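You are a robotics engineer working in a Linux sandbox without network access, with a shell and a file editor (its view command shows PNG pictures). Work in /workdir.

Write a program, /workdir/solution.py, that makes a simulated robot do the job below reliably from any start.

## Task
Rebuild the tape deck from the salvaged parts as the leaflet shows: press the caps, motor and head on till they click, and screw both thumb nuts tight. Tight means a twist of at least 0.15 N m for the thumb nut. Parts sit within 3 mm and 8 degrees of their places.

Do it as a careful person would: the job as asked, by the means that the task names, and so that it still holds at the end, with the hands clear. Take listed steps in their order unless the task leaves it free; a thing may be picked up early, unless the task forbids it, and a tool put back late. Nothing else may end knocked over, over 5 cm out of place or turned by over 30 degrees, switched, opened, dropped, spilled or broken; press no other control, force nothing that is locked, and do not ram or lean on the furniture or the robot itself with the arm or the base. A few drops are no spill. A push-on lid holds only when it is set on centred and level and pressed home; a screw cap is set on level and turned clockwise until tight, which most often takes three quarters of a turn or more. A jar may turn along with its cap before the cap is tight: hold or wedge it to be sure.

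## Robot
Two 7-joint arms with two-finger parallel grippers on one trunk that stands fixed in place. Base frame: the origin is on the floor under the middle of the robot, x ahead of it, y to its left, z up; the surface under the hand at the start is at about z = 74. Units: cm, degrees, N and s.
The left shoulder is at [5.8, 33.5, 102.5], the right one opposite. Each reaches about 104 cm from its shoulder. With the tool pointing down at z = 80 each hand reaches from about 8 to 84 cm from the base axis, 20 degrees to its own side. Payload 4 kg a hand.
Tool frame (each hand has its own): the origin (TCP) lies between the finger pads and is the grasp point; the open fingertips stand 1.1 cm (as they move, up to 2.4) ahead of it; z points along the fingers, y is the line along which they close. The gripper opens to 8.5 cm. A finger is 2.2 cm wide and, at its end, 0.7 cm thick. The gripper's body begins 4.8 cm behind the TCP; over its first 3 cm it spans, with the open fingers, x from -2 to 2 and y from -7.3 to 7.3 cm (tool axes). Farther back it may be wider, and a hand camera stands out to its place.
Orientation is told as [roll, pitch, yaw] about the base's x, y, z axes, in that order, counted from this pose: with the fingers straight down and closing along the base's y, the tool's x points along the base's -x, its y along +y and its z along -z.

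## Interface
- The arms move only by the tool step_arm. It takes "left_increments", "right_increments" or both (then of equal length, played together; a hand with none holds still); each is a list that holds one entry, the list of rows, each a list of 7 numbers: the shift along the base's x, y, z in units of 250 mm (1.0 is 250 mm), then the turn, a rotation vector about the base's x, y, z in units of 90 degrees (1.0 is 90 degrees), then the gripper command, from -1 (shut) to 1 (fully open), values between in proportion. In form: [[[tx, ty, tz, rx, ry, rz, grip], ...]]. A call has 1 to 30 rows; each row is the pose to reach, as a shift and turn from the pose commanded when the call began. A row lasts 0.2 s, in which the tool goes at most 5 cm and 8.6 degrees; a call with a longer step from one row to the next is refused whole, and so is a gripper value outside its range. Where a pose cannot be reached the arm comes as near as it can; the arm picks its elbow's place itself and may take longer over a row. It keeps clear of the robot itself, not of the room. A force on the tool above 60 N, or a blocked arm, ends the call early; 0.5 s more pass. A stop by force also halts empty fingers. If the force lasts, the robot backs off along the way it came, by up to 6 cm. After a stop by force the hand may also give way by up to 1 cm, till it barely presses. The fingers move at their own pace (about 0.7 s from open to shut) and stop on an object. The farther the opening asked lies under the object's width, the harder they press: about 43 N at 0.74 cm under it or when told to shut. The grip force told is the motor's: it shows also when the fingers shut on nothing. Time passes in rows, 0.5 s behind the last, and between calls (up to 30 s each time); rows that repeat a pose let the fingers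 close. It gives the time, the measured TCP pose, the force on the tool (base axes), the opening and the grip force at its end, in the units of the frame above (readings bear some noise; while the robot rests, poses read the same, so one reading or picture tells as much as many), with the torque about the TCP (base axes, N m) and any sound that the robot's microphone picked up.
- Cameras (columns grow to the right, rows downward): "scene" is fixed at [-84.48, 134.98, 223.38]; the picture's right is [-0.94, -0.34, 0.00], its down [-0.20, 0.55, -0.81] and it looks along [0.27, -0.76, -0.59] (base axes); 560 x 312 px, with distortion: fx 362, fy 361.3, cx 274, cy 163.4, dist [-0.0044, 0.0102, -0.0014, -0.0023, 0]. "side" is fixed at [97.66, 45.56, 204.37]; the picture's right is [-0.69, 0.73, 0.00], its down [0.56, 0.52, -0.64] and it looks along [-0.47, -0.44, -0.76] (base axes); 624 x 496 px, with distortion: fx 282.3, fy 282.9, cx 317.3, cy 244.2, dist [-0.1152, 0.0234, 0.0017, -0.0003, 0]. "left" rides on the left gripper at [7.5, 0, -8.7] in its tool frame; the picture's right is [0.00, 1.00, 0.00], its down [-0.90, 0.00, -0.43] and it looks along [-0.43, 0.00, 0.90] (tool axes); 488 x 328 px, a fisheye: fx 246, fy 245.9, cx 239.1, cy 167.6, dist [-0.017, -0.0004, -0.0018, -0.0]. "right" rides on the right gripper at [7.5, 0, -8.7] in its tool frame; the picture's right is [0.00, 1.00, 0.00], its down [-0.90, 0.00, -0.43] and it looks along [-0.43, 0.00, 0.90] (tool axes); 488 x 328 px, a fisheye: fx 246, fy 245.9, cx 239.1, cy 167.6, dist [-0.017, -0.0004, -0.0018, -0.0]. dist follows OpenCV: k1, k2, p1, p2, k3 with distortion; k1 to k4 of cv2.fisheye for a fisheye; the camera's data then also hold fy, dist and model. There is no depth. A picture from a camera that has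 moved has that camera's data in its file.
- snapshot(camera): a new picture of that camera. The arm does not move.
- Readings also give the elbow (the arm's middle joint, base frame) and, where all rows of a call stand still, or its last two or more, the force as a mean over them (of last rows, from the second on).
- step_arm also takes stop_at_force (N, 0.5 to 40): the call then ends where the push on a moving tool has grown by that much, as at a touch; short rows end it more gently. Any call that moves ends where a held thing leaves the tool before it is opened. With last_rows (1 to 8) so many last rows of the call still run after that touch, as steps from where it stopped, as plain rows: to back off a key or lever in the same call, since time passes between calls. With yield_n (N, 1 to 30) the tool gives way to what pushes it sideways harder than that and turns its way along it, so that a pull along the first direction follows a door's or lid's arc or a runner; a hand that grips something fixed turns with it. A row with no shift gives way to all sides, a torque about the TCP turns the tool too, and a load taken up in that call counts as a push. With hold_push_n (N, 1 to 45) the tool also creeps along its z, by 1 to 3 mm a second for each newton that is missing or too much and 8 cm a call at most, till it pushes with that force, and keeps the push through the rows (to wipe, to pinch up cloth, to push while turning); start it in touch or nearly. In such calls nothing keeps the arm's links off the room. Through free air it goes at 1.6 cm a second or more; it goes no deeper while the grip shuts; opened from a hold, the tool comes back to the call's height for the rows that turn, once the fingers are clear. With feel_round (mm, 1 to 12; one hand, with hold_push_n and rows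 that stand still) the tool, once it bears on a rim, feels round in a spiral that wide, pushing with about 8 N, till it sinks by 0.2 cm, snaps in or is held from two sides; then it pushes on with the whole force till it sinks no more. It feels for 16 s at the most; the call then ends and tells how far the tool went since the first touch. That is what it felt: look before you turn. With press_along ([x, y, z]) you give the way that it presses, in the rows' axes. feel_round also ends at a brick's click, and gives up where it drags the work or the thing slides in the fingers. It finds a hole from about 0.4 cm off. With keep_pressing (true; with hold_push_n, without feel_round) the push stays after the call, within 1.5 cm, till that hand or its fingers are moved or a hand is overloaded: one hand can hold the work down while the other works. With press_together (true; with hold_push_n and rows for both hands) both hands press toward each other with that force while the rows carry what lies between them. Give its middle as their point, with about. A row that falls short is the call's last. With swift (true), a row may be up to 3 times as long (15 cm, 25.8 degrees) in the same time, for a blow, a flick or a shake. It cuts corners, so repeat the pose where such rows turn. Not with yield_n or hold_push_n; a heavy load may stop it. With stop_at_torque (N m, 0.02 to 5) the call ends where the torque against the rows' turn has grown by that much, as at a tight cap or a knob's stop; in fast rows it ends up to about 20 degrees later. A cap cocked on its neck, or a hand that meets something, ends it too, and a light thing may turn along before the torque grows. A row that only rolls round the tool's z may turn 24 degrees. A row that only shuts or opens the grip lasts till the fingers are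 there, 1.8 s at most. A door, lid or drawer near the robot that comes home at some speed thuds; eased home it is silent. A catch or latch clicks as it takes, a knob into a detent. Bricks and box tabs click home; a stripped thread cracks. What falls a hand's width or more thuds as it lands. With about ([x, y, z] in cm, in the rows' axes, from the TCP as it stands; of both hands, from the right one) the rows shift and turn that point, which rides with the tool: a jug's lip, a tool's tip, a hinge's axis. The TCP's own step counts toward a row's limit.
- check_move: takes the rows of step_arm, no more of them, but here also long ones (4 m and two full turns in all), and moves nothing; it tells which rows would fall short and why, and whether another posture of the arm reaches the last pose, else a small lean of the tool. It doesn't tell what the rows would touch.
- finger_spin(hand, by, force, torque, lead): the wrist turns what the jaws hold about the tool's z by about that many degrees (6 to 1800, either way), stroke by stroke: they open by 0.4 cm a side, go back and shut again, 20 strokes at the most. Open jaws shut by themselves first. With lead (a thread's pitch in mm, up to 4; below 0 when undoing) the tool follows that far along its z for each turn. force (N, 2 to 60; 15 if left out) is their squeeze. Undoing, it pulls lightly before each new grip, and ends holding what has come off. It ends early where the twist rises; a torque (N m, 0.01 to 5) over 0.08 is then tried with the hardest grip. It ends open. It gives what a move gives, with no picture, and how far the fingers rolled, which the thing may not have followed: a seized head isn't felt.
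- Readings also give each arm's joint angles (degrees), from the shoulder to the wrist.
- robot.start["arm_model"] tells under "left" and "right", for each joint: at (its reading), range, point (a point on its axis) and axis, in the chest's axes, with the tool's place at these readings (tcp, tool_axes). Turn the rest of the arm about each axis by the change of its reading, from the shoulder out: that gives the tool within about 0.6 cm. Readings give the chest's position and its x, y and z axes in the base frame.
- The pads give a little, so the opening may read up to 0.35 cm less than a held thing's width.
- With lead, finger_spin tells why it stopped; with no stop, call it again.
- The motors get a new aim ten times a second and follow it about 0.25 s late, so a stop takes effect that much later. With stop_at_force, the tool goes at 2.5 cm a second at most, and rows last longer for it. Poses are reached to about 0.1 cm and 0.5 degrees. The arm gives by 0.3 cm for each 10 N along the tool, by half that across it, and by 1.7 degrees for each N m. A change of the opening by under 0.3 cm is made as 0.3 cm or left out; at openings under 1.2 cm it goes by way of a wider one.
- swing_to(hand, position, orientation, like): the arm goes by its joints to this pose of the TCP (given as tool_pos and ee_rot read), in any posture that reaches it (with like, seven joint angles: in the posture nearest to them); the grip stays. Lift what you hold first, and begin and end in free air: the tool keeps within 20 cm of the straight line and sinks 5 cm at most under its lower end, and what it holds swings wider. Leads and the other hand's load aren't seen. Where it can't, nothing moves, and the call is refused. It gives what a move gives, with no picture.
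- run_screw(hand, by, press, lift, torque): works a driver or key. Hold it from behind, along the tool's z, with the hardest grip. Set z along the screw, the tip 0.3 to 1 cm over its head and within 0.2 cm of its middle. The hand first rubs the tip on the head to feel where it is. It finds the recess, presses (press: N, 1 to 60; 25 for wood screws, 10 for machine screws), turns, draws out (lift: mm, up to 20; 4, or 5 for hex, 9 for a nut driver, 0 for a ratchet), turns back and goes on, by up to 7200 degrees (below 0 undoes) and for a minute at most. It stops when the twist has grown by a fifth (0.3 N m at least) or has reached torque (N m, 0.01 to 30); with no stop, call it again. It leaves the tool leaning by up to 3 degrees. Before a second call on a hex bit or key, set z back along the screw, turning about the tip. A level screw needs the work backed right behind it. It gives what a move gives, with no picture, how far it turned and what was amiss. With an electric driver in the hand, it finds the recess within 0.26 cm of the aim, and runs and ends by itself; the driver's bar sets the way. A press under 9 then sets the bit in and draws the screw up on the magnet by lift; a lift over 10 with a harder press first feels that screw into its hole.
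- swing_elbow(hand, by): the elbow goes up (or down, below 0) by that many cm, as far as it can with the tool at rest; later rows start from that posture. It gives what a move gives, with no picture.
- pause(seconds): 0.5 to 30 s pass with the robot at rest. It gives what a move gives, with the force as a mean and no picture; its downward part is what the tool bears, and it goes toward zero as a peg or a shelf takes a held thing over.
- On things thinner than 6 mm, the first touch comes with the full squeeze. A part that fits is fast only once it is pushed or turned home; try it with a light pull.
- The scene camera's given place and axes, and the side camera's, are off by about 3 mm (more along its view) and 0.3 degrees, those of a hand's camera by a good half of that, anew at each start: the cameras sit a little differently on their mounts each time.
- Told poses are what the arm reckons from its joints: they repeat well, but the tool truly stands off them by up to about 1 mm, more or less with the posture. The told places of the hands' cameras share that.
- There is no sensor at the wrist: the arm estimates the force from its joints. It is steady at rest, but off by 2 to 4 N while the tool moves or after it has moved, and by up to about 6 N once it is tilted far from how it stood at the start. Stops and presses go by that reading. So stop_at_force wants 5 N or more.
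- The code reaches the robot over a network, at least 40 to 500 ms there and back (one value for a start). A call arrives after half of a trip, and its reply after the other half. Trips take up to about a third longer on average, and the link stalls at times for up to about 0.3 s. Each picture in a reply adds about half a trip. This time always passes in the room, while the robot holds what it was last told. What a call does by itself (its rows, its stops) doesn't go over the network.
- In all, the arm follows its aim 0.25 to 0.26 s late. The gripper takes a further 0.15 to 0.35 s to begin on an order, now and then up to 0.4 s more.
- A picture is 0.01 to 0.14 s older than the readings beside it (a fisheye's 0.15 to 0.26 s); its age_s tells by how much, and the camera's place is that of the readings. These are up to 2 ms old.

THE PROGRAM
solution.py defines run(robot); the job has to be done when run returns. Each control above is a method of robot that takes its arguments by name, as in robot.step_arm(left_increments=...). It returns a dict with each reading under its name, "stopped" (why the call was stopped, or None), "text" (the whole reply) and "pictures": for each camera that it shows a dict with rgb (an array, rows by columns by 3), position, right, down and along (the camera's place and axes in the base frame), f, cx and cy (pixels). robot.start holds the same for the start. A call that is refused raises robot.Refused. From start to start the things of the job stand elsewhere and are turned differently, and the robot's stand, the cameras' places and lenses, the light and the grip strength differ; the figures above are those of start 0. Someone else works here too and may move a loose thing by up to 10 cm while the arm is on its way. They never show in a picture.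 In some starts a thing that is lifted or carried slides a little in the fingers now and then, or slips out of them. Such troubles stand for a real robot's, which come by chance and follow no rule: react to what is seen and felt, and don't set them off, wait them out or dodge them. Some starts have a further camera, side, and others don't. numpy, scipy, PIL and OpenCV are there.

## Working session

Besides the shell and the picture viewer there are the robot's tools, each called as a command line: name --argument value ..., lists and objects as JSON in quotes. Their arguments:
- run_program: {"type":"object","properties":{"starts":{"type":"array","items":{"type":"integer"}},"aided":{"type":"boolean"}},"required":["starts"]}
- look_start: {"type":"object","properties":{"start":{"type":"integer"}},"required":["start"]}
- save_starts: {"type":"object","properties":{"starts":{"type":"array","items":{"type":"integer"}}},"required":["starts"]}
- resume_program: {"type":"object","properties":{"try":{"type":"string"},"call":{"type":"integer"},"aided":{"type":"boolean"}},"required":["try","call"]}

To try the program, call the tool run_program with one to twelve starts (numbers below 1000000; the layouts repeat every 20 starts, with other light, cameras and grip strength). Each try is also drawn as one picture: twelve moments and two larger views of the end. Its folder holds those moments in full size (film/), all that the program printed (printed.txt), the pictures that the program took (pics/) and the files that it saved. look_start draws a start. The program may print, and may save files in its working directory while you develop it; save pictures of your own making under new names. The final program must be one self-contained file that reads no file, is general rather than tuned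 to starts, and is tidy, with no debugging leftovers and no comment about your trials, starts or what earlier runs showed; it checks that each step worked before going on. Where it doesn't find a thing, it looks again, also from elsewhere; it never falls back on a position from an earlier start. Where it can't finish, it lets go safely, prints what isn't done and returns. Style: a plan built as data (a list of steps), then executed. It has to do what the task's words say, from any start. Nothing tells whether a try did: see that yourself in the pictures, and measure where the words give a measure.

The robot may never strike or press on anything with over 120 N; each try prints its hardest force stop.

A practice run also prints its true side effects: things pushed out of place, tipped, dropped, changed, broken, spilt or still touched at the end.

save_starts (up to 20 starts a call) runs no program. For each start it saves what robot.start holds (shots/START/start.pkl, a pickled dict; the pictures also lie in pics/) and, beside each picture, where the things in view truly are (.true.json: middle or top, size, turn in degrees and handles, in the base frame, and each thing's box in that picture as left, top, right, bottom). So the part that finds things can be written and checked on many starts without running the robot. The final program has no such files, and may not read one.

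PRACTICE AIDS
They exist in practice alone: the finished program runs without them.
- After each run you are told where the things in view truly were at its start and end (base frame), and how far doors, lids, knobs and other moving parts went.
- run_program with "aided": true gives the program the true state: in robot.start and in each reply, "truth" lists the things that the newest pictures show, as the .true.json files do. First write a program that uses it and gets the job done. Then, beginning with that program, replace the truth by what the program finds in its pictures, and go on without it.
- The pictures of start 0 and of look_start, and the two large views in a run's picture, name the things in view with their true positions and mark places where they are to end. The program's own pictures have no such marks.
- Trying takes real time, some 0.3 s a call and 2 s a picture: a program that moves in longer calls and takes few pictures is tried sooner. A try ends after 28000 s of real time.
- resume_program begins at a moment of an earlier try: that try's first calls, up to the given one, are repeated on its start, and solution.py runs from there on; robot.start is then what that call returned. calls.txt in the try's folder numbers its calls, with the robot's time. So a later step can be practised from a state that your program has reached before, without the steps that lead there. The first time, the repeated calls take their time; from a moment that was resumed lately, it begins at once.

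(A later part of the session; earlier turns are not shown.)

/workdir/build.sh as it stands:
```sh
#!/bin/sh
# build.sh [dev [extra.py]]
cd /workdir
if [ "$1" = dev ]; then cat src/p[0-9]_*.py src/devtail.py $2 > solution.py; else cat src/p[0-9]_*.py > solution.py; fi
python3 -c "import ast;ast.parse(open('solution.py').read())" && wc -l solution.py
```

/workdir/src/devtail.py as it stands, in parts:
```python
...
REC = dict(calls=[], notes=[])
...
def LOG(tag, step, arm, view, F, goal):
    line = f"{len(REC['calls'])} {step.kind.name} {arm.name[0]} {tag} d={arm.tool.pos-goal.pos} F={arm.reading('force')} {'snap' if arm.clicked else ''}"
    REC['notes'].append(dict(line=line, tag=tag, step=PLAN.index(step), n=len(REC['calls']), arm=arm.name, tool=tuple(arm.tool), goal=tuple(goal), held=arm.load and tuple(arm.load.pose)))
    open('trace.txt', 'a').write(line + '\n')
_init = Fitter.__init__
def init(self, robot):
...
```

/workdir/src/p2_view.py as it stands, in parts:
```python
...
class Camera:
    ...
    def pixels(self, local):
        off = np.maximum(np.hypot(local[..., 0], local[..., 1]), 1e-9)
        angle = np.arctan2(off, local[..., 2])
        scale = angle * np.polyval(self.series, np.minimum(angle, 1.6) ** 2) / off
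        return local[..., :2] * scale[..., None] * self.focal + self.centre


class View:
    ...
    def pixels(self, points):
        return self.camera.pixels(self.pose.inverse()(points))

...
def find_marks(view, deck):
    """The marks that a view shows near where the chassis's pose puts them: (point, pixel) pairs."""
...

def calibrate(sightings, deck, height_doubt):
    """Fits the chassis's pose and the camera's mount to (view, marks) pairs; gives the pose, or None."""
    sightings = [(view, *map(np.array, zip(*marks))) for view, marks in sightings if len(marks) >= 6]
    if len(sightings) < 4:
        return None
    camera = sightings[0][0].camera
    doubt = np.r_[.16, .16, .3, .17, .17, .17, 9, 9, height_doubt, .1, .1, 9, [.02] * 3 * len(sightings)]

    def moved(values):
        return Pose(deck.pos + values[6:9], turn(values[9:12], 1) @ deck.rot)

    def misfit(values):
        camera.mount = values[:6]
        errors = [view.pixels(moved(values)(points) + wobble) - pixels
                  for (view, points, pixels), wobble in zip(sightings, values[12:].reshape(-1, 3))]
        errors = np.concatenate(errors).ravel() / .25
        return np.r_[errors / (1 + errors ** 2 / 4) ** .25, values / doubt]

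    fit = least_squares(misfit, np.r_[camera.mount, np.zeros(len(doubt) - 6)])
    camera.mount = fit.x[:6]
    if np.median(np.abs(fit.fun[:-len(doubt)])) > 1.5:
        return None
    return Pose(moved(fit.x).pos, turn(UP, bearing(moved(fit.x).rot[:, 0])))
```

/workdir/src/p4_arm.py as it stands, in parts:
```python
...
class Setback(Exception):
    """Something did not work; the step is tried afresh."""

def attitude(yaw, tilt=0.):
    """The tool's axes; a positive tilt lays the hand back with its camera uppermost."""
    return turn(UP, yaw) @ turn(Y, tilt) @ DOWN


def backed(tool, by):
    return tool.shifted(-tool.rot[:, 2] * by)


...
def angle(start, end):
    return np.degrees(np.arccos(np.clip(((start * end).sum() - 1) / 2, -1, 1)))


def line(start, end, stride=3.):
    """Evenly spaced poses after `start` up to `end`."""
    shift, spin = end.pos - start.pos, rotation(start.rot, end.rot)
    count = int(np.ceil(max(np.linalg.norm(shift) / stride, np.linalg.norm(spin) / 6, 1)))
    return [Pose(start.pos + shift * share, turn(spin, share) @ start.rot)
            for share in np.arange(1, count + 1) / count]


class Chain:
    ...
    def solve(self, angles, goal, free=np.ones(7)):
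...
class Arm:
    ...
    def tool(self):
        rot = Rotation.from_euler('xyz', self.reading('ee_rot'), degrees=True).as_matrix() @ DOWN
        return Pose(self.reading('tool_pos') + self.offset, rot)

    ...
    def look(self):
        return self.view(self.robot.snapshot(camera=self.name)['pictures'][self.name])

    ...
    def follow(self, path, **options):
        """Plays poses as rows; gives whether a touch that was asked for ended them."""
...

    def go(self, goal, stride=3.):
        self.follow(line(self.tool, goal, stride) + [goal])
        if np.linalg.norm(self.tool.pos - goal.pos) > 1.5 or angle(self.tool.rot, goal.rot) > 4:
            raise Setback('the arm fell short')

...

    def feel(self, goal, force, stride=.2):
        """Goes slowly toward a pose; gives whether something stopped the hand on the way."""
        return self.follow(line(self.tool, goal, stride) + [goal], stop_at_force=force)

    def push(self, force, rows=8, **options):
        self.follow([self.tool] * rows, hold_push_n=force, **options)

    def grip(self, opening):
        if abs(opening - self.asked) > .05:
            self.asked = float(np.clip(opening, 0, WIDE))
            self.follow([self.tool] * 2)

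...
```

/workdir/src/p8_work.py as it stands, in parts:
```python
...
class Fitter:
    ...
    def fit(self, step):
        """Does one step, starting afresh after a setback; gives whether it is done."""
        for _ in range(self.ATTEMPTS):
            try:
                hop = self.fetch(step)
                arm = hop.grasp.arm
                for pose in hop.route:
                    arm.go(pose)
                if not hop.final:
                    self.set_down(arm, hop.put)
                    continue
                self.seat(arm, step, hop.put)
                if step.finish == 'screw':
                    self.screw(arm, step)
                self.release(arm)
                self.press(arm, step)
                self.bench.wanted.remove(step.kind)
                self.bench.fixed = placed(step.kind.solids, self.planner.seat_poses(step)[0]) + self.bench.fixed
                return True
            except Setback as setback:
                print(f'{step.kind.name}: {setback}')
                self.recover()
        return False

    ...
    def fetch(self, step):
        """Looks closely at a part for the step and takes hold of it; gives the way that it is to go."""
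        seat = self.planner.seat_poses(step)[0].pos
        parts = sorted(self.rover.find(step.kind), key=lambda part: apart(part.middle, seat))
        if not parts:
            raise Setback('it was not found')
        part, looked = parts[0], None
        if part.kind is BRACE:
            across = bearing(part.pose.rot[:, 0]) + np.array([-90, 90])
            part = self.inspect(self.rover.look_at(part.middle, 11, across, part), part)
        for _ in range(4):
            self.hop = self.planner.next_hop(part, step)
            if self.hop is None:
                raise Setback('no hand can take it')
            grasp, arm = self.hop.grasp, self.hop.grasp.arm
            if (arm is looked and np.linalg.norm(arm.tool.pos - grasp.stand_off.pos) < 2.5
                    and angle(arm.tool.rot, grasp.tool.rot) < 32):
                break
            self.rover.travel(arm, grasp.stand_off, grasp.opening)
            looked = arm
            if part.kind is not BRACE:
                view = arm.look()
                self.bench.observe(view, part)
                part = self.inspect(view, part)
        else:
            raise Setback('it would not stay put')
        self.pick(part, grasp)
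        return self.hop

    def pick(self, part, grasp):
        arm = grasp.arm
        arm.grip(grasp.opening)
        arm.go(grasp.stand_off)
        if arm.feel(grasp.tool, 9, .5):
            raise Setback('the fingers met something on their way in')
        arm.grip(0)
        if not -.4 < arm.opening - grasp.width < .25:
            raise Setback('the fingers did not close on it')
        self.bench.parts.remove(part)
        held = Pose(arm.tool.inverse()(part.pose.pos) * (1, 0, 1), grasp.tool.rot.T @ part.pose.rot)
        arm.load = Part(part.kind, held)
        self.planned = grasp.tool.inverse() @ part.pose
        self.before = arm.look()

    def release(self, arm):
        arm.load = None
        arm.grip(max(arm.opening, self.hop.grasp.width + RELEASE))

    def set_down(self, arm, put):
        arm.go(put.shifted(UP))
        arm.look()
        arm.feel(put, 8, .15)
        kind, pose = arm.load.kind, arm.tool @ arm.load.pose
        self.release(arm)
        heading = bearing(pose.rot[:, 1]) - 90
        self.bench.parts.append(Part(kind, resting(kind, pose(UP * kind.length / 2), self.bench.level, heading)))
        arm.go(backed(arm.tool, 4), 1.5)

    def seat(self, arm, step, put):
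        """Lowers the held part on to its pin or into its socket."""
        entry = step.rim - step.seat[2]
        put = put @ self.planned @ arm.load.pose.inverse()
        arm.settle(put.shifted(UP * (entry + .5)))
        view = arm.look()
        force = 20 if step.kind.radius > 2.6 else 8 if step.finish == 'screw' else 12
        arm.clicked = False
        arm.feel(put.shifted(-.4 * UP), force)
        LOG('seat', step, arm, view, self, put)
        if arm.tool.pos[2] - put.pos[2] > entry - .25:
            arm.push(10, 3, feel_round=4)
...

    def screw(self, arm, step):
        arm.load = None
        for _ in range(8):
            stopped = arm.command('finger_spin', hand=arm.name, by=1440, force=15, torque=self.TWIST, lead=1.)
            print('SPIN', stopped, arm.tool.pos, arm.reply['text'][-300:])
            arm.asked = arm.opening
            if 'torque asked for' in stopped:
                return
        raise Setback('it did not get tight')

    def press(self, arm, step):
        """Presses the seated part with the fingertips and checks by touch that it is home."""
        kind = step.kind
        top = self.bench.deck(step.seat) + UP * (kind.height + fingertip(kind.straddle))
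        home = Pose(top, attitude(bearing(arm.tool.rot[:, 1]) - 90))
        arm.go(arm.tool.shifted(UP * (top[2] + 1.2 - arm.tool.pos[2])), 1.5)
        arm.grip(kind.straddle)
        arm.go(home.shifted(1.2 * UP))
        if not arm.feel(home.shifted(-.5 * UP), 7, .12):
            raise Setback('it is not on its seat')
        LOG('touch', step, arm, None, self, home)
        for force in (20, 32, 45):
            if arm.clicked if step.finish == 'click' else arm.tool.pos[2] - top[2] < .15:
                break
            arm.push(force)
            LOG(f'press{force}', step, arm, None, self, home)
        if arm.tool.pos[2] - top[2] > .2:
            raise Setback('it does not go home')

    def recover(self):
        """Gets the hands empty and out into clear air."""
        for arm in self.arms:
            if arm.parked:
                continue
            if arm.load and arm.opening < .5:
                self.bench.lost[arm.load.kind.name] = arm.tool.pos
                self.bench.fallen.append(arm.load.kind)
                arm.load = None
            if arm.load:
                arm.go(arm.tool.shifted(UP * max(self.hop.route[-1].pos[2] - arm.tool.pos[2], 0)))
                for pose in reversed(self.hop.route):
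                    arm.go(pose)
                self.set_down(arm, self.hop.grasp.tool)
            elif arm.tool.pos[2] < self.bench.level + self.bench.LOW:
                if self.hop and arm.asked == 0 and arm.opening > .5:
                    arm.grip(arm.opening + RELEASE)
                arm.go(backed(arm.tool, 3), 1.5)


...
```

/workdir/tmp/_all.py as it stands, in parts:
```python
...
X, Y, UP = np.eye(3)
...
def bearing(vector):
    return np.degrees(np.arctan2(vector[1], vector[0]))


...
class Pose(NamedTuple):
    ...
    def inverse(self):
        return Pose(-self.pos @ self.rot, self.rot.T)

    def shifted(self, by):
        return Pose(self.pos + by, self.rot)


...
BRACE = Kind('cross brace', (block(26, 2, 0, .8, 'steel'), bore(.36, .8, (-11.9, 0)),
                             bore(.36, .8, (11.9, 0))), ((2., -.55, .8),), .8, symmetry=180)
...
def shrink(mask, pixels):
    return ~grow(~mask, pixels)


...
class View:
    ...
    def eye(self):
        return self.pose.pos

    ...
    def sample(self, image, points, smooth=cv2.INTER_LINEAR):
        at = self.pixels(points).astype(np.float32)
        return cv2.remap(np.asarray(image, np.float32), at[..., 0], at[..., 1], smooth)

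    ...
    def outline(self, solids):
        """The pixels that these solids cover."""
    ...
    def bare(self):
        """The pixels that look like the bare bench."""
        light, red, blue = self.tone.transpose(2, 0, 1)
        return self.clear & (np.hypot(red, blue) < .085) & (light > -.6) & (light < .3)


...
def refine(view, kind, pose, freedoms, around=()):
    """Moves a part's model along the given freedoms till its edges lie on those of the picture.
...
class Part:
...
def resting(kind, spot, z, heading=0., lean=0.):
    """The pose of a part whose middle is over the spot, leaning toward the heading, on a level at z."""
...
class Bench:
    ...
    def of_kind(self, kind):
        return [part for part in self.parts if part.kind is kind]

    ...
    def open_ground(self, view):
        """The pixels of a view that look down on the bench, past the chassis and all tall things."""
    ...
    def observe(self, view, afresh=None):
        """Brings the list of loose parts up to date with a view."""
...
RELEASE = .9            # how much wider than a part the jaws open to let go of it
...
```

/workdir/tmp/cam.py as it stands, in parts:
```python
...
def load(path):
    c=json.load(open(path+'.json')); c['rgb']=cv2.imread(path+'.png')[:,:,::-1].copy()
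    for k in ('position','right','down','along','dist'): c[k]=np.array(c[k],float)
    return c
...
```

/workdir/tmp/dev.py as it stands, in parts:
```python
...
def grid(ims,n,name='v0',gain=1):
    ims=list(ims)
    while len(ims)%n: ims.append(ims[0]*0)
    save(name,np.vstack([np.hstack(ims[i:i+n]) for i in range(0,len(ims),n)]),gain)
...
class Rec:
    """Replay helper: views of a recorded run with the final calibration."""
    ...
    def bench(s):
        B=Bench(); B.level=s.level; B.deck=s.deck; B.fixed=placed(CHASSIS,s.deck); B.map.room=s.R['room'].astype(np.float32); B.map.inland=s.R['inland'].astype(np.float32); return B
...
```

View /workdir/tmp/v0.png

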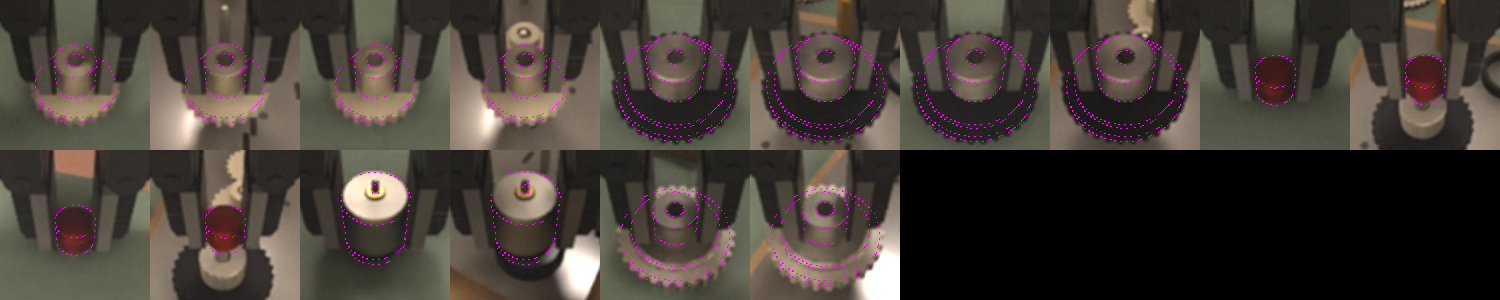

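```bash
cd /workdir && python3 - <<'E'
p='/workdir/src/p4_arm.py'; s=open(p).read()
a=s.index("    def go(self"); b=s.index("    def feel(self")
s=s[:a]+'''    def go(self, goal, stride=3., within=.3):
        """Goes straight to a pose, and takes out what error is left beyond `within`."""
        for _ in range(4):
            self.follow(line(self.tool, goal, stride) + [goal])
            error = np.r_[(self.tool.pos - goal.pos) * (1, 1, .5), angle(self.tool.rot, goal.rot) / 8]
            if np.linalg.norm(error) < within:
                return
        if np.linalg.norm(error) > .5:
            raise Setback('the arm fell short')

'''+s[b:]
open(p,'w').write(s)

p='/workdir/src/p2_view.py'; s=open(p).read()
s=s.replace('''def calibrate(sightings''','''def deck_error(view, deck):
    """How far the plate's marks appear from where the chassis's pose puts them."""
    errors = []
    for mark, pixel in find_marks(view, deck):
        here, *beside = view.pixels(deck(mark) + np.array([0 * X, X, Y]) / 10)
        errors.append(np.r_[np.linalg.solve((beside - here).T, pixel - here) / 10, 0])
    return np.median(errors, axis=0) * len(errors) / (len(errors) + 1) if errors else np.zeros(3)


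def calibrate(sightings''')
open(p,'w').write(s)

p='/workdir/src/p8_work.py'; s=open(p).read()
a=s.index("    def pick(self"); b=s.index("    def screw(self")
s=s[:a]+'''    def pick(self, part, grasp):
        arm = grasp.arm
        arm.grip(grasp.opening)
        arm.go(grasp.stand_off, within=.08)
        if arm.feel(grasp.tool, 9, .5):
            raise Setback('the fingers met something on their way in')
        arm.grip(0)
        if not -.4 < arm.opening - grasp.width < .25:
            raise Setback('the fingers did not close on it')
        self.bench.parts.remove(part)
        self.planned = grasp.tool.inverse() @ part.pose
        arm.load = Part(part.kind, Pose(arm.tool.inverse()(part.pose.pos), self.planned.rot))
        self.gripped = self.in_hand(arm, arm.look())

    def in_hand(self, arm, view):
        """Where a view shows the held part, in the tool frame."""
        freedoms = [(.04 * axis, np.zeros(3)) for axis in arm.tool.rot.T[:2]]
        return arm.tool.inverse() @ refine(view, arm.load.kind, arm.tool @ arm.load.pose, freedoms)

    def release(self, arm):
        arm.load = None
        arm.grip(max(arm.opening, self.hop.grasp.width + RELEASE))

    def set_down(self, arm, put):
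        arm.go(put.shifted(UP))
        arm.look()
        arm.feel(put.shifted(-.1 * UP), 8, .15)
        kind, pose = arm.load.kind, arm.tool @ arm.load.pose
        self.release(arm)
        heading = bearing(pose.rot[:, 1]) - 90
        self.bench.parts.append(Part(kind, resting(kind, pose(UP * kind.length / 2), self.bench.level, heading)))
        arm.go(backed(arm.tool, 4), 1.5)

    def seat(self, arm, step, put):
        """Lowers the held part on to its pin or into its socket."""
        entry, seat = step.rim - step.seat[2], put @ self.planned
        arm.go(put.shifted(UP * (entry + .5)), 1.5)
        view = arm.look()
        carried = self.in_hand(arm, view)
        held = arm.load.pose
        NOTE(f'held {held.pos} gripped {self.gripped.pos - held.pos} carried {carried.pos - held.pos} marks {deck_error(view, self.bench.deck)} w {arm.opening}')
        held = Pose(np.array([(held.pos[0] + self.gripped.pos[0]) / 2, (self.gripped.pos[1] + carried.pos[1]) / 2, held.pos[2]]), held.rot)
        put = seat.shifted(deck_error(view, self.bench.deck)) @ held.inverse()
        arm.go(put.shifted(UP * (entry + .4)), within=.045)
        force = 20 if step.kind.radius > 2.6 else 8 if step.finish == 'screw' else 12
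        arm.clicked = False
        arm.feel(put.shifted(-1.5 * UP), force)
        LOG('seat', step, arm, view, self, put)
        if arm.tool.pos[2] - put.pos[2] > entry - .25:
            arm.push(10, 3, feel_round=4)
            arm.feel(Pose(np.array([*arm.tool.pos[:2], put.pos[2] - 1.5]), arm.tool.rot), force)
            LOG('seat2', step, arm, view, self, put)
        if arm.tool.pos[2] - put.pos[2] > entry - .25:
            raise Setback('it did not go on')

'''+s[b:]
a=s.index("        arm.go(home.shifted(1.2 * UP))"); b=s.index("    def recover(self")
s=s[:a]+'''        arm.go(home.shifted(UP), within=.08)
        arm.feel(home.shifted(-UP), 7, .12)
        LOG('touch', step, arm, None, self, home)
        for force in (20, 32, 45):
            if arm.clicked if step.finish == 'click' else arm.tool.pos[2] - top[2] < .15:
                break
            arm.push(force)
            LOG(f'press{force}', step, arm, None, self, home)
        proud = arm.tool.pos[2] - top[2]
        arm.go(home.shifted(2 * UP))
        if proud < -.3:
            raise Setback('it is not on its seat')
        if proud > .2:
            raise Setback('it does not go home')

'''+s[b:]
s=s.replace("""            print('SPIN', stopped, arm.tool.pos, arm.reply['text'][-300:])
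""","""            NOTE(f'spin {stopped} {arm.tool.pos} ' + ' '.join(l for l in arm.reply['text'].split(chr(10)) if not l.startswith(('left_', 'right_', 'chest'))))
""")
s=s.replace("""        if not parts:
            raise Setback('it was not found')""","""        if not parts:
            raise Stuck('it was not found')""")
s=s.replace("""    except Setback as setback:
        print(f'Stopped""","""    except (Setback, Stuck) as setback:
        print(f'Stopped""")
open(p,'w').write(s)
p='/workdir/src/p4_arm.py'; s=open(p).read()
s=s.replace('''def attitude(''','''class Stuck(Exception):
    """The job cannot go on."""


def attitude(''')
open(p,'w').write(s)
p='/workdir/src/devtail.py'; s=open(p).read()
s=s.replace("_init = Fitter","def NOTE(line): open('trace.txt', 'a').write(f\"{len(REC['calls'])}   {line}\\n\")\n_init = Fitter")
open(p,'w').write(s)
E
./build.sh dev
```

```text
1620 solution.py
```

run_program --starts '[0,16,6,15]' --aided true

```text
start 0: the program ran to its end; ended at 624 s after 344 calls; force stops 0; side effects: none; picture: runs/015_start0/film.png
truly, at the start (base frame, cm): reel table middle [75.7, 16.1, 75.1], turned -100.0 degrees; idler gear middle [46.5, 18.4, 75.0], turned -99.0 degrees; guide roller middle [46.6, -17.0, 75.2], turned 2.0 degrees; reel table middle [55.1, 45.6, 75.1], turned 100.0 degrees; idler gear middle [51.8, 33.3, 75.0], turned 48.0 degrees; guide roller middle [44.1, -26.2, 75.2], turned 83.0 degrees; cam gear middle [53.1, 24.2, 75.0], turned 92.0 degrees; capstan flywheel middle [59.0, -27.9, 75.1], turned -60.0 degrees; pinch roller middle [56.9, -38.0, 75.0], turned -31.0 degrees; lower drum middle [48.4, 0.5, 74.9], turned 85.0 degrees; upper drum middle [75.8, -21.1, 74.8],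 turned -11.0 degrees; cross brace middle [72.5, 34.0, 75.8], turned -90.0 degrees; loading motor middle [66.7, 40.2, 75.2], turned 113.0 degrees; audio head middle [44.6, -8.7, 74.8], turned -3.0 degrees; drum cap middle [48.4, 10.2, 74.7], turned -37.0 degrees; reel cap middle [45.9, 48.2, 74.6], turned -59.0 degrees
truly, at the end (base frame, cm): reel table middle [58.0, 11.2, 77.7], turned -98.0 degrees; idler gear middle [58.1, 6.8, 77.6], turned -100.0 degrees; guide roller middle [46.6, -17.0, 75.2], turned 2.0 degrees; reel table middle [58.0, -1.2, 77.7], turned 100.0 degrees; idler gear middle [58.0, 3.2, 77.6], turned 48.0 degrees; guide roller middle [44.1, -26.2, 75.2], turned 83.0 degrees; cam gear middle [67.4, 14.5, 77.6], turned 98.0 degrees; capstan flywheel middle [67.6, -5.0, 77.7], turned -46.0 degrees; pinch roller middle [56.9, -38.0, 75.0], turned -31.0 degrees; lower drum middle [48.4, 0.5, 74.9], turned 85.0 degrees; upper drum middle [75.8, -21.1, 74.8], turned -11.0 degrees; cross brace middle [72.5, 34.0, 75.8], turned -90.0 degrees; loading motor middle [62.0, 15.5, 78.4], turned -57.0 degrees; audio head middle [44.6, -8.7, 74.8], turned -3.0 degrees; drum cap middle [48.4, 10.2, 74.7], turned -37.0 degrees; reel cap middle [58.0, -1.2, 79.5], turned -59.0 degrees
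   # 278 step_arm stopped in row 3 (left hand): it sank and bears again, or is held from two sides; the commanded pose is now the measured one ['the left tool went since the first touch: [-0.17, -0.08, -0.66]']
audio head: no hand can take it
audio head: no hand can take it
audio head: no hand can take it
audio head: no hand can take it
audio head: no hand can take it
audio head: no hand can take it
audio head: no hand can take it
audio head: no hand can take it
audio head: no hand can take it
audio head: no hand can take it
Not done: audio head, pinch roller, guide roller, guide roller, lower drum, upper drum, drum cap, cross brace, thumb nut, thumb nut
calls 344 pics 52 cpu 31 real 394

start 16: the program ran to its end; ended at 455 s after 258 calls; force stops 0; side effects: td motor is still touched; picture: runs/015_start16/film.png
truly, at the start (base frame, cm): reel table middle [55.4, 27.1, 75.1], turned 171.0 degrees; idler gear middle [43.1, 39.4, 75.0], turned -92.0 degrees; guide roller middle [33.1, -7.2, 75.2], turned -47.0 degrees; reel table middle [36.9, 19.8, 75.1], turned -82.0 degrees; idler gear middle [66.0, 12.5, 75.0], turned -149.0 degrees; guide roller middle [47.9, -30.6, 75.2], turned 158.0 degrees; cam gear middle [51.4, 35.6, 75.0], turned 39.0 degrees; capstan flywheel middle [61.1, -41.6, 75.1], turned 124.0 degrees; pinch roller middle [53.5, -17.6, 75.0], turned -49.0 degrees; lower drum middle [43.9, -23.5, 74.9], turned -108.0 degrees; upper drum middle [35.6, 1.1, 74.8], turned -23.0 degrees; cross brace middle [62.5, 29.0, 75.8], turned -90.0 degrees; loading motor middle [33.9, 12.6, 75.2], turned 85.0 degrees; audio head middle [67.5, -5.0, 74.8], turned 96.0 degrees; drum cap middle [37.3, -15.9, 74.7], turned 133.0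 degrees; reel cap middle [47.9, 27.1, 74.6], turned -170.0 degrees
truly, at the end (base frame, cm): reel table middle [48.1, -6.2, 77.7], turned 170.0 degrees; idler gear middle [48.1, -1.8, 77.6], turned -92.0 degrees; guide roller middle [33.1, -7.2, 75.2], turned -47.0 degrees; reel table middle [48.1, 6.2, 77.7], turned -82.0 degrees; idler gear middle [48.0, 1.8, 77.6], turned -150.0 degrees; guide roller middle [47.9, -30.6, 75.2], turned 158.0 degrees; cam gear middle [51.4, 35.6, 75.0], turned 39.0 degrees; capstan flywheel middle [61.1, -41.6, 75.1], turned 124.0 degrees; pinch roller middle [53.5, -17.6, 75.0], turned -49.0 degrees; lower drum middle [43.9, -23.5, 74.9], turned -108.0 degrees; upper drum middle [35.6, 1.1, 74.8], turned -23.0 degrees; cross brace middle [62.5, 29.0, 75.8], turned -90.0 degrees; loading motor middle [36.9, 17.5, 77.9], turned 172.0 degrees; audio head middle [67.5, -5.0, 74.8], turned 96.0 degrees; drum cap middle [37.3, -15.9, 74.7], turned 133.0 degrees; reel cap middle [48.0, 6.2, 79.5], turned -168.0 degrees
reel table: the fingers did not close on it
reel table: it is not where it was
   # 250 step_arm None ['right hand out of reach, approached as far as the arm can: row 20 (row 20: the arm would meet the other arm; short by 0.2 cm and 4.0 degrees)']
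   # 251 step_arm None ['right hand out of reach, approached as far as the arm can: row 1 (row 1: the arm would meet the other arm; short by 0.1 cm and 5.0 degrees)']
   # 252 step_arm None ['right hand out of reach, approached as far as the arm can: row 1 (row 1: the arm would meet the other arm; short by 0.1 cm and 5.0 degrees)']
   # 253 step_arm None ['right hand out of reach, approached as far as the arm can: row 1 (row 1: the arm would meet the other arm; short by 0.1 cm and 5.0 degrees)']
motor: the arm fell short
   # 255 step_arm None ['right hand out of reach, approached as far as the arm can: row 1 (row 1: the arm would meet the other arm; short by 0.1 cm and 5.0 degrees)']
   # 256 step_arm None ['right hand out of reach, approached as far as the arm can: row 1 (row 1: the arm would meet the other arm; short by 0.1 cm and 5.0 degrees)']
   # 257 step_arm None ['right hand out of reach, approached as far as the arm can: row 1 (row 1: the arm would meet the other arm; short by 0.1 cm and 5.0 degrees)']
   # 258 step_arm None ['right hand out of reach, approached as far as the arm can: row 1 (row 1: the arm would meet the other arm; short by 0.1 cm and 5.0 degrees)']
Stopped: the arm fell short
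Not done: motor, cam gear, flywheel, audio head, pinch roller, guide roller, guide roller, lower drum, upper drum, drum cap, cross brace, thumb nut, thumb nut
calls 258 pics 42 cpu 26 real 291

start 6: the program ran to its end; ended at 504 s after 272 calls; force stops 0; side effects: none; picture: runs/015_start6/film.png
truly, at the start (base frame, cm): reel table middle [42.6, 17.3, 75.1], turned 30.0 degrees; idler gear middle [90.9, 23.5, 75.0], turned -81.0 degrees; guide roller middle [79.9, -7.4, 75.2], turned 121.0 degrees; reel table middle [57.3, 27.8, 75.1], turned -121.0 degrees; idler gear middle [77.2, 17.3, 75.0], turned -10.0 degrees; guide roller middle [66.9, -28.8, 75.2], turned -120.0 degrees; cam gear middle [60.2, 39.8, 75.0], turned -162.0 degrees; capstan flywheel middle [48.4, -18.3, 75.1], turned -86.0 degrees; pinch roller middle [74.2, -35.5, 75.0], turned 114.0 degrees; lower drum middle [67.3, -21.9, 74.9], turned -14.0 degrees; upper drum middle [44.5, -5.5, 74.8], turned -173.0 degrees; cross brace middle [72.5, 29.0, 75.8], turned -90.0 degrees; loading motor middle [79.2, 9.4, 75.2], turned 80.0 degrees; audio head middle [63.6, -16.0, 74.8], turned -172.0 degrees; drum cap middle [43.1, 10.5, 74.7], turned 16.0 degrees; reel cap middle [48.8, 29.7, 74.6], turned 39.0 degrees
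truly, at the end (base frame, cm): reel table middle [58.0, 6.2, 77.7], turned 28.0 degrees; idler gear middle [58.1, -1.8, 77.6], turned -80.0 degrees; guide roller middle [79.9, -7.4, 75.2], turned 121.0 degrees; reel table middle [58.1, -6.2, 77.7], turned -120.0 degrees; idler gear middle [58.0, 1.8, 77.6], turned -11.0 degrees; guide roller middle [66.9, -28.8, 75.2], turned -120.0 degrees; cam gear middle [60.2, 39.8, 75.0], turned -162.0 degrees; capstan flywheel middle [48.4, -18.3, 75.1], turned -86.0 degrees; pinch roller middle [74.2, -35.5, 75.0], turned 114.0 degrees; lower drum middle [67.3, -21.9, 74.9], turned -14.0 degrees; upper drum middle [44.5, -5.5, 74.8], turned -173.0 degrees; cross brace middle [70.6, 29.3, 75.3], turned -106.0 degrees; loading motor middle [79.2, 9.4, 75.2], turned 80.0 degrees; audio head middle [63.6, -16.0, 74.8], turned -172.0 degrees; drum cap middle [43.1, 10.5, 74.7], turned 16.0 degrees; thumb nut middle [77.9, -19.5, 74.7], turned 127.0 degrees
motor: no hand can take it
motor: no hand can take it
motor: no hand can take it
motor: no hand can take it
motor: no hand can take it
motor: no hand can take it
motor: no hand can take it
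motor: no hand can take it
motor: no hand can take it
motor: no hand can take it
Not done: motor, cam gear, flywheel, audio head, pinch roller, guide roller, guide roller, lower drum, upper drum, drum cap, cross brace, thumb nut, thumb nut
calls 272 pics 45 cpu 31 real 315

start 15: the program ran to its end; ended at 489 s after 253 calls; force stops 0; side effects: none; picture: runs/015_start15/film.png
truly, at the start (base frame, cm): reel table middle [43.6, 19.6, 75.1], turned -161.0 degrees; idler gear middle [78.5, 16.8, 75.0], turned 44.0 degrees; guide roller middle [63.4, -49.3, 75.2], turned 157.0 degrees; reel table middle [33.3, 18.5, 75.1], turned -87.0 degrees; idler gear middle [53.3, 17.5, 75.0], turned -108.0 degrees; guide roller middle [63.8, -26.2, 75.2], turned 166.0 degrees; cam gear middle [39.3, 32.3, 75.0], turned 99.0 degrees; capstan flywheel middle [44.4, -38.9, 75.1], turned -39.0 degrees; pinch roller middle [45.6, -24.2, 75.0], turned 45.0 degrees; lower drum middle [58.9, -37.1, 74.9], turned 135.0 degrees; upper drum middle [34.6, -56.0, 74.8], turned 78.0 degrees; cross brace middle [62.5, 24.0, 75.8], turned -90.0 degrees; loading motor middle [64.0, -0.7, 75.2], turned 33.0 degrees; audio head middle [36.2, -40.4, 74.8], turned -151.0 degrees; drum cap middle [35.7, -14.5, 74.7], turned -76.0 degrees; reel cap middle [39.0, -5.7, 74.6], turned 6.0 degrees
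truly, at the end (base frame, cm): reel table middle [48.0, 1.2, 77.7], turned -159.0 degrees; idler gear middle [48.0, -6.8, 77.6], turned 45.0 degrees; guide roller middle [63.4, -49.3, 75.2], turned 157.0 degrees; reel table middle [48.0, -11.1, 77.7], turned -87.0 degrees; idler gear middle [48.0, -3.2, 77.6], turned -111.0 degrees; guide roller middle [63.8, -26.2, 75.2], turned 166.0 degrees; cam gear middle [39.3, 32.3, 75.0], turned 99.0 degrees; capstan flywheel middle [44.4, -38.9, 75.1], turned -39.0 degrees; pinch roller middle [45.6, -24.2, 75.0], turned 45.0 degrees; lower drum middle [58.9, -37.1, 74.9], turned 135.0 degrees; upper drum middle [34.6, -56.0, 74.8], turned 78.0 degrees; cross brace middle [62.5, 24.0, 75.8], turned -90.0 degrees; loading motor middle [64.0, -0.7, 75.2], turned 33.0 degrees; audio head middle [36.2, -40.4, 74.8], turned -151.0 degrees; drum cap middle [35.7, -14.5, 74.7], turned -76.0 degrees; reel cap middle [48.0, 1.2, 79.5], turned 6.0 degrees
motor: no hand can take it
motor: no hand can take it
motor: no hand can take it
motor: no hand can take it
motor: no hand can take it
motor: no hand can take it
motor: no hand can take it
motor: no hand can take it
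motor: no hand can take it
motor: no hand can take it
Not done: motor, cam gear, flywheel, audio head, pinch roller, guide roller, guide roller, lower drum, upper drum, drum cap, cross brace, thumb nut, thumb nut
calls 253 pics 41 cpu 40 real 317
```

```bash
cd /workdir && grep -h plan runs/015_start6/trace.txt | head -12; grep -h held runs/015_start*/trace.txt | grep -v plan; grep -h -A4 "motor.*final" runs/015_start0/trace.txt | tail -7; tail -3 runs/015_start16/trace.txt; cd tmp; python3 -c "
from dev import *
r=Rec('015_start6'); last=None; ims=[]
for n,v in r.views.items():
    b=[(t['centre'],t['yaw'],t['tilt']) for t in v.truth or [] if 'brace' in t['name']]
    if b and b!=last: print(n,b,v.tool.pos); last=b; ims.append(v.rgb[::-1,::-1])
ims.insert(1,r.views[78].rgb[::-1,::-1]) if 78 in r.views else None
print(list(r.views)); grid(ims,3,gain=1.4)
"
```

```text
76 plan idler gear at [77.03 17.36 75.  ] lean 0: left stage pick (30, -15) held [0.32 0.   3.37] open 3.1 put (30, -15) [63.92 22.32 77.34] cruise 80.8 1.5s
81 plan idler gear at [76.93 17.42 75.  ] lean 0: left stage pick (30, -15) held [0.32 0.   3.37] open 3.1 put (30, -15) [63.92 22.32 77.34] cruise 79.3 1.1s
92 plan idler gear at [64.42 22.51 75.  ] lean 0: left final pick (30, 0) held [0.   0.   3.17] open 3.1 put (30, 0) [57.91  1.9  79.76] cruise 85.4 0.2s
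97 plan idler gear at [64.42 22.65 75.  ] lean 0: left final pick (135, 0) held [0.   0.   3.17] open 3.1 put (135, 0) [57.91  1.9  79.76] cruise 85.4 0.3s
101 plan idler gear at [64.39 22.62 75.  ] lean 0: left final pick (135, 0) held [0.   0.   3.17] open 3.1 put (135, 0) [57.91  1.9  79.76] cruise 85.4 0.2s
121 plan idler gear at [90.6  23.53 75.  ] lean 0: left stage pick (150, 30) held [-0.63  0.    3.5 ] open 3.1 put (150, 30) [63.36 33.21 77.34] cruise 79.3 0.9s
127 plan idler gear at [90.66 23.58 75.  ] lean 0: left stage pick (150, 30) held [-0.63  0.    3.5 ] open 3.1 put (150, 30) [63.36 33.21 77.34] cruise 79.3 0.8s
139 plan idler gear at [64.45 32.58 75.  ] lean 0: left final pick (135, 0) held [0.   0.   3.17] open 3.1 put (135, 0) [57.91 -1.7  79.76] cruise 87.4 0.8s
144 plan idler gear at [64.45 32.47 75.  ] lean 0: left final pick (135, 0) held [0.   0.   3.17] open 3.1 put (135, 0) [57.91 -1.7  79.76] cruise 87.4 0.7s
165 plan reel table at [42.42 17.31 75.1 ] lean 0: left final pick (135, 0) held [0.   0.   3.45] open 3.7 put (135, 0) [57.9   6.3  80.04] cruise 85.2 0.1s
170 plan reel table at [42.43 17.39 75.1 ] lean 0: left final pick (135, 0) held [0.   0.   3.45] open 3.7 put (135, 0) [57.9   6.3  80.04] cruise 85.2 0.1s
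191 plan reel table at [57.19 27.88 75.1 ] lean 0: left final pick (135, 0) held [0.   0.   3.45] open 3.7 put (135, 0) [57.92 -6.1  80.04] cruise 88.7 0.1s
86   held [-0.06 -0.01  3.15] gripped [-0.03  0.02  0.  ] carried [ 0.01 -0.01  0.  ] marks [0. 0. 0.] w 1.56
112   held [-0.03  0.01  3.18] gripped [-0.01  0.01  0.  ] carried [-0.   -0.01  0.  ] marks [-0.    0.03  0.  ] w 1.6
150   held [-0.   -0.06  3.47] gripped [0.06 0.   0.  ] carried [ 0.03 -0.05  0.  ] marks [0.02 0.   0.  ] w 2.04
176   held [-0.03 -0.05  3.43] gripped [ 0.01 -0.01  0.  ] carried [ 0.05 -0.02  0.  ] marks [0.01 0.04 0.  ] w 2.21
202   held [-0.02 -0.02  2.65] gripped [-0.04 -0.05  0.  ] carried [ 0.01 -0.05  0.  ] marks [-0.03  0.03  0.  ] w 1.56
229   held [-0.08 -0.01  2.62] gripped [-0.04 -0.06  0.  ] carried [ 0.03 -0.09 -0.  ] marks [-0.03  0.02  0.  ] w 1.53
272   held [-0.12  0.02  3.43] gripped [-0.08  0.06  0.  ] carried [-0. -0. -0.] marks [ 0.06 -0.03  0.  ] w 2.48
301   held [ 0.01 -0.04  3.58] gripped [-0.08  0.17  0.  ] carried [ 0.08  0.02 -0.  ] marks [-0.   -0.02  0.  ] w 1.63
328   held [ 0.05 -0.02  2.45] gripped [-0.08 -0.02 -0.  ] carried [-0.05 -0.08  0.  ] marks [0.03 0.01 0.  ] w 4.62
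92   held [-0.   -0.05  3.23] gripped [0.01 0.08 0.  ] carried [ 0.01  0.06 -0.  ] marks [0.03 0.   0.  ] w 1.47
134   held [-0.   -0.02  3.15] gripped [0.03 0.11 0.  ] carried [0.04 0.16 0.  ] marks [-0.01  0.01  0.  ] w 1.59
158   held [-0.04 -0.05  3.45] gripped [0.03 0.15 0.  ] carried [0.06 0.01 0.  ] marks [-0.01 -0.    0.  ] w 2.04
182   held [-0.02  0.03  3.5 ] gripped [0.01 0.11 0.  ] carried [0.01 0.1  0.  ] marks [-0.03  0.01  0.  ] w 2.19
207   held [ 0.02 -0.01  2.63] gripped [0.08 0.18 0.  ] carried [0.07 0.22 0.  ] marks [-0.03 -0.01  0.  ] w 1.56
236   held [-0.01  0.07  2.62] gripped [0.07 0.09 0.  ] carried [0.04 0.04 0.  ] marks [-0.01  0.03  0.  ] w 1.56
89   held [-0.12 -0.03  3.22] gripped [ 0.    0.14 -0.  ] carried [ 0.05  0.11 -0.  ] marks [ 0.04 -0.01  0.  ] w 1.56
114   held [-0.05 -0.04  3.16] gripped [0.02 0.1  0.  ] carried [-0.  0.  0.] marks [ 0.1  -0.01  0.  ] w 1.6
138   held [ 0.07 -0.03  3.52] gripped [0.07 0.1  0.  ] carried [0.05 0.13 0.  ] marks [-0.  0.  0.] w 2.16
172   held [-0.    0.02  3.48] gripped [0.03 0.08 0.  ] carried [0.02 0.07 0.  ] marks [-0.    0.01  0.  ] w 2.16
196   held [-0.03 -0.05  2.65] gripped [-0.01  0.13  0.  ] carried [-0.13  0.12  0.  ] marks [0.04 0.02 0.  ] w 1.56
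222   held [0.   0.   2.73] gripped [ 0.05  0.07 -0.  ] carried [ 0.02 -0.    0.  ] marks [-0.01  0.03  0.  ] w 1.6
109   held [-0.12 -0.07  3.22] gripped [-0.01  0.27  0.  ] carried [0.   0.32 0.  ] marks [-0.02  0.01  0.  ] w 1.56
154   held [ 0.04 -0.03  3.22] gripped [0.02 0.19 0.  ] carried [ 0.02  0.25 -0.  ] marks [-0.01  0.    0.  ] w 1.56
180   held [ 0.08 -0.06  3.46] gripped [0.01 0.21 0.  ] carried [0.06 0.09 0.  ] marks [-0.01  0.    0.  ] w 2.12
205   held [ 0.02 -0.01  3.47] gripped [0.08 0.24 0.  ] carried [ 0.12  0.03 -0.  ] marks [-0.02  0.04  0.  ] w 2.12
229   held [-0.07  0.03  2.58] gripped [0.02 0.22 0.  ] carried [-0.01  0.25  0.  ] marks [-0.01 -0.    0.  ] w 1.59
255   held [ 0.05 -0.02  2.71] gripped [-0.    0.22  0.  ] carried [0.02 0.22 0.  ] marks [-0.02  0.05  0.  ] w 1.59
258 plan motor at [64.75 37.7  75.79] lean 0: left final pick (-88, 0) held [0.   0.   3.38] open 4.0 put (-60, 0) [62.12 15.73 79.97] cruise 82.7 0.1s
264 plan motor at [64.54 37.77 75.79] lean 0: left final pick (-90, 0) held [0.   0.   3.38] open 4.0 put (-60, 0) [62.12 15.73 79.97] cruise 82.7 0.1s
272   held [-0.12  0.02  3.43] gripped [-0.08  0.06  0.  ] carried [-0. -0. -0.] marks [ 0.06 -0.03  0.  ] w 2.48
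277 motor l seat d=[-0.01 -0.07  0.77] F=[ 0.  -0.4 -2.7] 
279 motor l seat2 d=[-0.13 -0.17  0.1 ] F=[-0.6 -1.9 -0.3] 
284 motor l touch d=[-0.02  0.05  0.14] F=[ 0.1 -1.7  1.1] 
233 reel cap l press20 d=[-0.01 -0.04 -0.02] F=[-4.2  2.5 20.1] snap
235 plan motor at [33.84 12.72 75.28] lean 90: right stage pick (-100, -25) held [-1.61  0.    2.63] open 4.0 put (160, 65) [35.4  18.15 76.6 ] cruise 79.0 1.9s
243 plan motor at [33.87 12.69 75.28] lean 90: right stage pick (-94, -25) held [-1.61  0.    2.63] open 4.0 put (166, 65) [35.35 17.99 76.6 ] cruise 79.0 2.3s
-2 [([72.5, 29.0, 75.8], -90.0, 0)] [ 42.59  17.59 107.04]
89 [([70.6, 29.3, 75.3], -106.0, 4)] [63.93 22.41 78.29]
[-2, -1, 5, 8, 11, 14, 19, 22, 25, 28, 31, 34, 37, 40, 43, 46, 57, 60, 63, 66, 69, 72, 81, 85, 89, 97, 101, 105, 109, 127, 132, 136, 144, 150, 154, 170, 176, 180, 196, 201, 205, 221, 225, 229, 247, 251, 255]
```

View /workdir/tmp/v0.png

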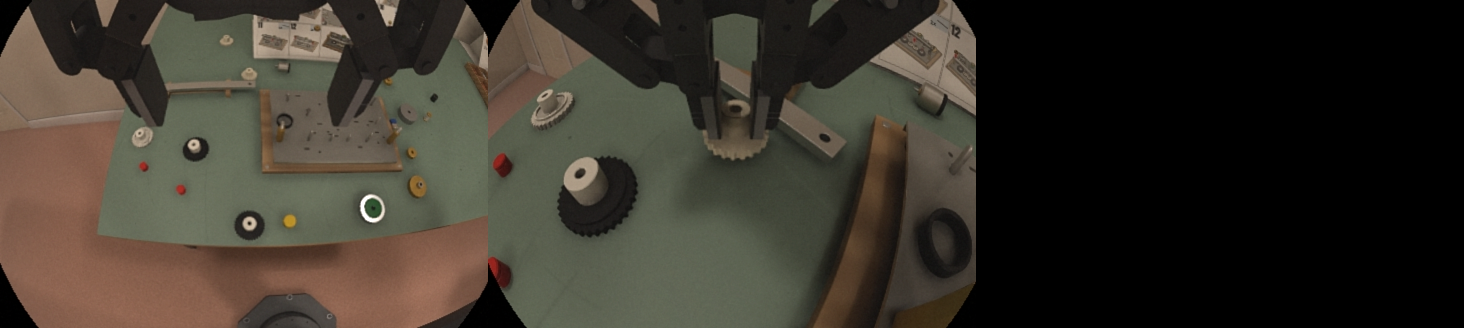

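```bash
cd /workdir/tmp && cat > v.py <<'E'
from dev import *
r=Rec('015_start6'); B=r.bench()
for v in sorted([v for n,v in r.views.items() if n<29],key=lambda v:-v.eye[1]):
    B.observe(v); print([(p.pose.pos,bearing(p.pose.rot[:,0]),p.seen_from) for p in B.of_kind(BRACE)])
v=r.views[81]; br=B.of_kind(BRACE)[0]; m=v.outline(br.solids); u=B.open_ground(v); print((m&u).sum()/m.sum(),v.bare[m&u].mean())
B.observe(v); print([(p.pose.pos,bearing(p.pose.rot[:,0]),p.seen_from) for p in B.of_kind(BRACE)])
im=v.rgb*1.4; im2=im.copy(); im2[~u]*=.4; im2[u&~v.bare]=(255,0,255); im2[m&~shrink(m,1)]=(255,255,0)
ims=[im[::-1,::-1],im2[::-1,::-1]]; grid(ims,2)
S=[]
for run in ('015_start0','015_start6','015_start16'):
    r=Rec(run); print(run,r.R['cams']['left'][0]); row=[]
    for N in r.R['notes']:
        if N['tag']=='seat' and N['arm']=='left':
            ns=sorted(k for k in r.views if k<=N['n'])
            for k in ns[-2:]:
                v=r.views[k]; g=np.stack(np.broadcast_arrays(1.1,np.arange(-150,151)[None]*.025,np.arange(-60,0)[:,None]*.05),-1)
                S_=v.sample(np.log(v.rgb.mean(-1)+5),v.tool(g),cv2.INTER_CUBIC); E=np.abs(cv2.Sobel(S_,-1,1,0))
                sc=cv2.matchTemplate(E,E[:,::-1][:,40:-40].copy(),cv2.TM_CCOEFF_NORMED)[0]; row.append((sc.argmax()-40)*.0125)
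    print(np.array(row))
E
python3 v.py
```

```text
[]
[(array([72.31, 29.23, 75.39]), np.float64(90.0), np.float64(200.86744711260337))]
[(array([72.3 , 29.28, 75.39]), np.float64(90.0), np.float64(115.36941595271057))]
[(array([72.3 , 29.28, 75.39]), np.float64(90.0), np.float64(115.36941595271057))]
[(array([72.3 , 29.28, 75.39]), np.float64(90.0), np.float64(115.36941595271057))]
[(array([72.3 , 29.28, 75.39]), np.float64(90.0), np.float64(115.36941595271057))]
[(array([72.3 , 29.28, 75.39]), np.float64(90.0), np.float64(115.36941595271057))]
[(array([72.3 , 29.28, 75.39]), np.float64(90.0), np.float64(115.36941595271057))]
[(array([72.3 , 29.28, 75.39]), np.float64(90.0), np.float64(115.36941595271057))]
[(array([72.3 , 29.28, 75.39]), np.float64(90.0), np.float64(115.36941595271057))]
0.952893175074184 0.0720124562086415
[(array([72.81, 29.5 , 73.99]), np.float64(90.0), np.float64(80.1855215542372))]
015_start0 [ 0.   -0.06 -0.3   0.07 -0.06 -0.13]
[ 0.01 -0.03  0.03 -0.01 -0.05 -0.1  -0.05 -0.06 -0.04 -0.04 -0.05 -0.03  0.06  0.08  0.1   0.09]
015_start6 [ 0.01  0.13 -0.1   0.04  0.   -0.28]
[0.19 0.21 0.2  0.21 0.19 0.2  0.24 0.2  0.21 0.21 0.19 0.19]
015_start16 [-0.04 -0.03 -0.12 -0.1   0.05 -0.24]
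[ 0.09  0.08  0.08 -0.01  0.06  0.09  0.09  0.1   0.09  0.08  0.08  0.09]
```

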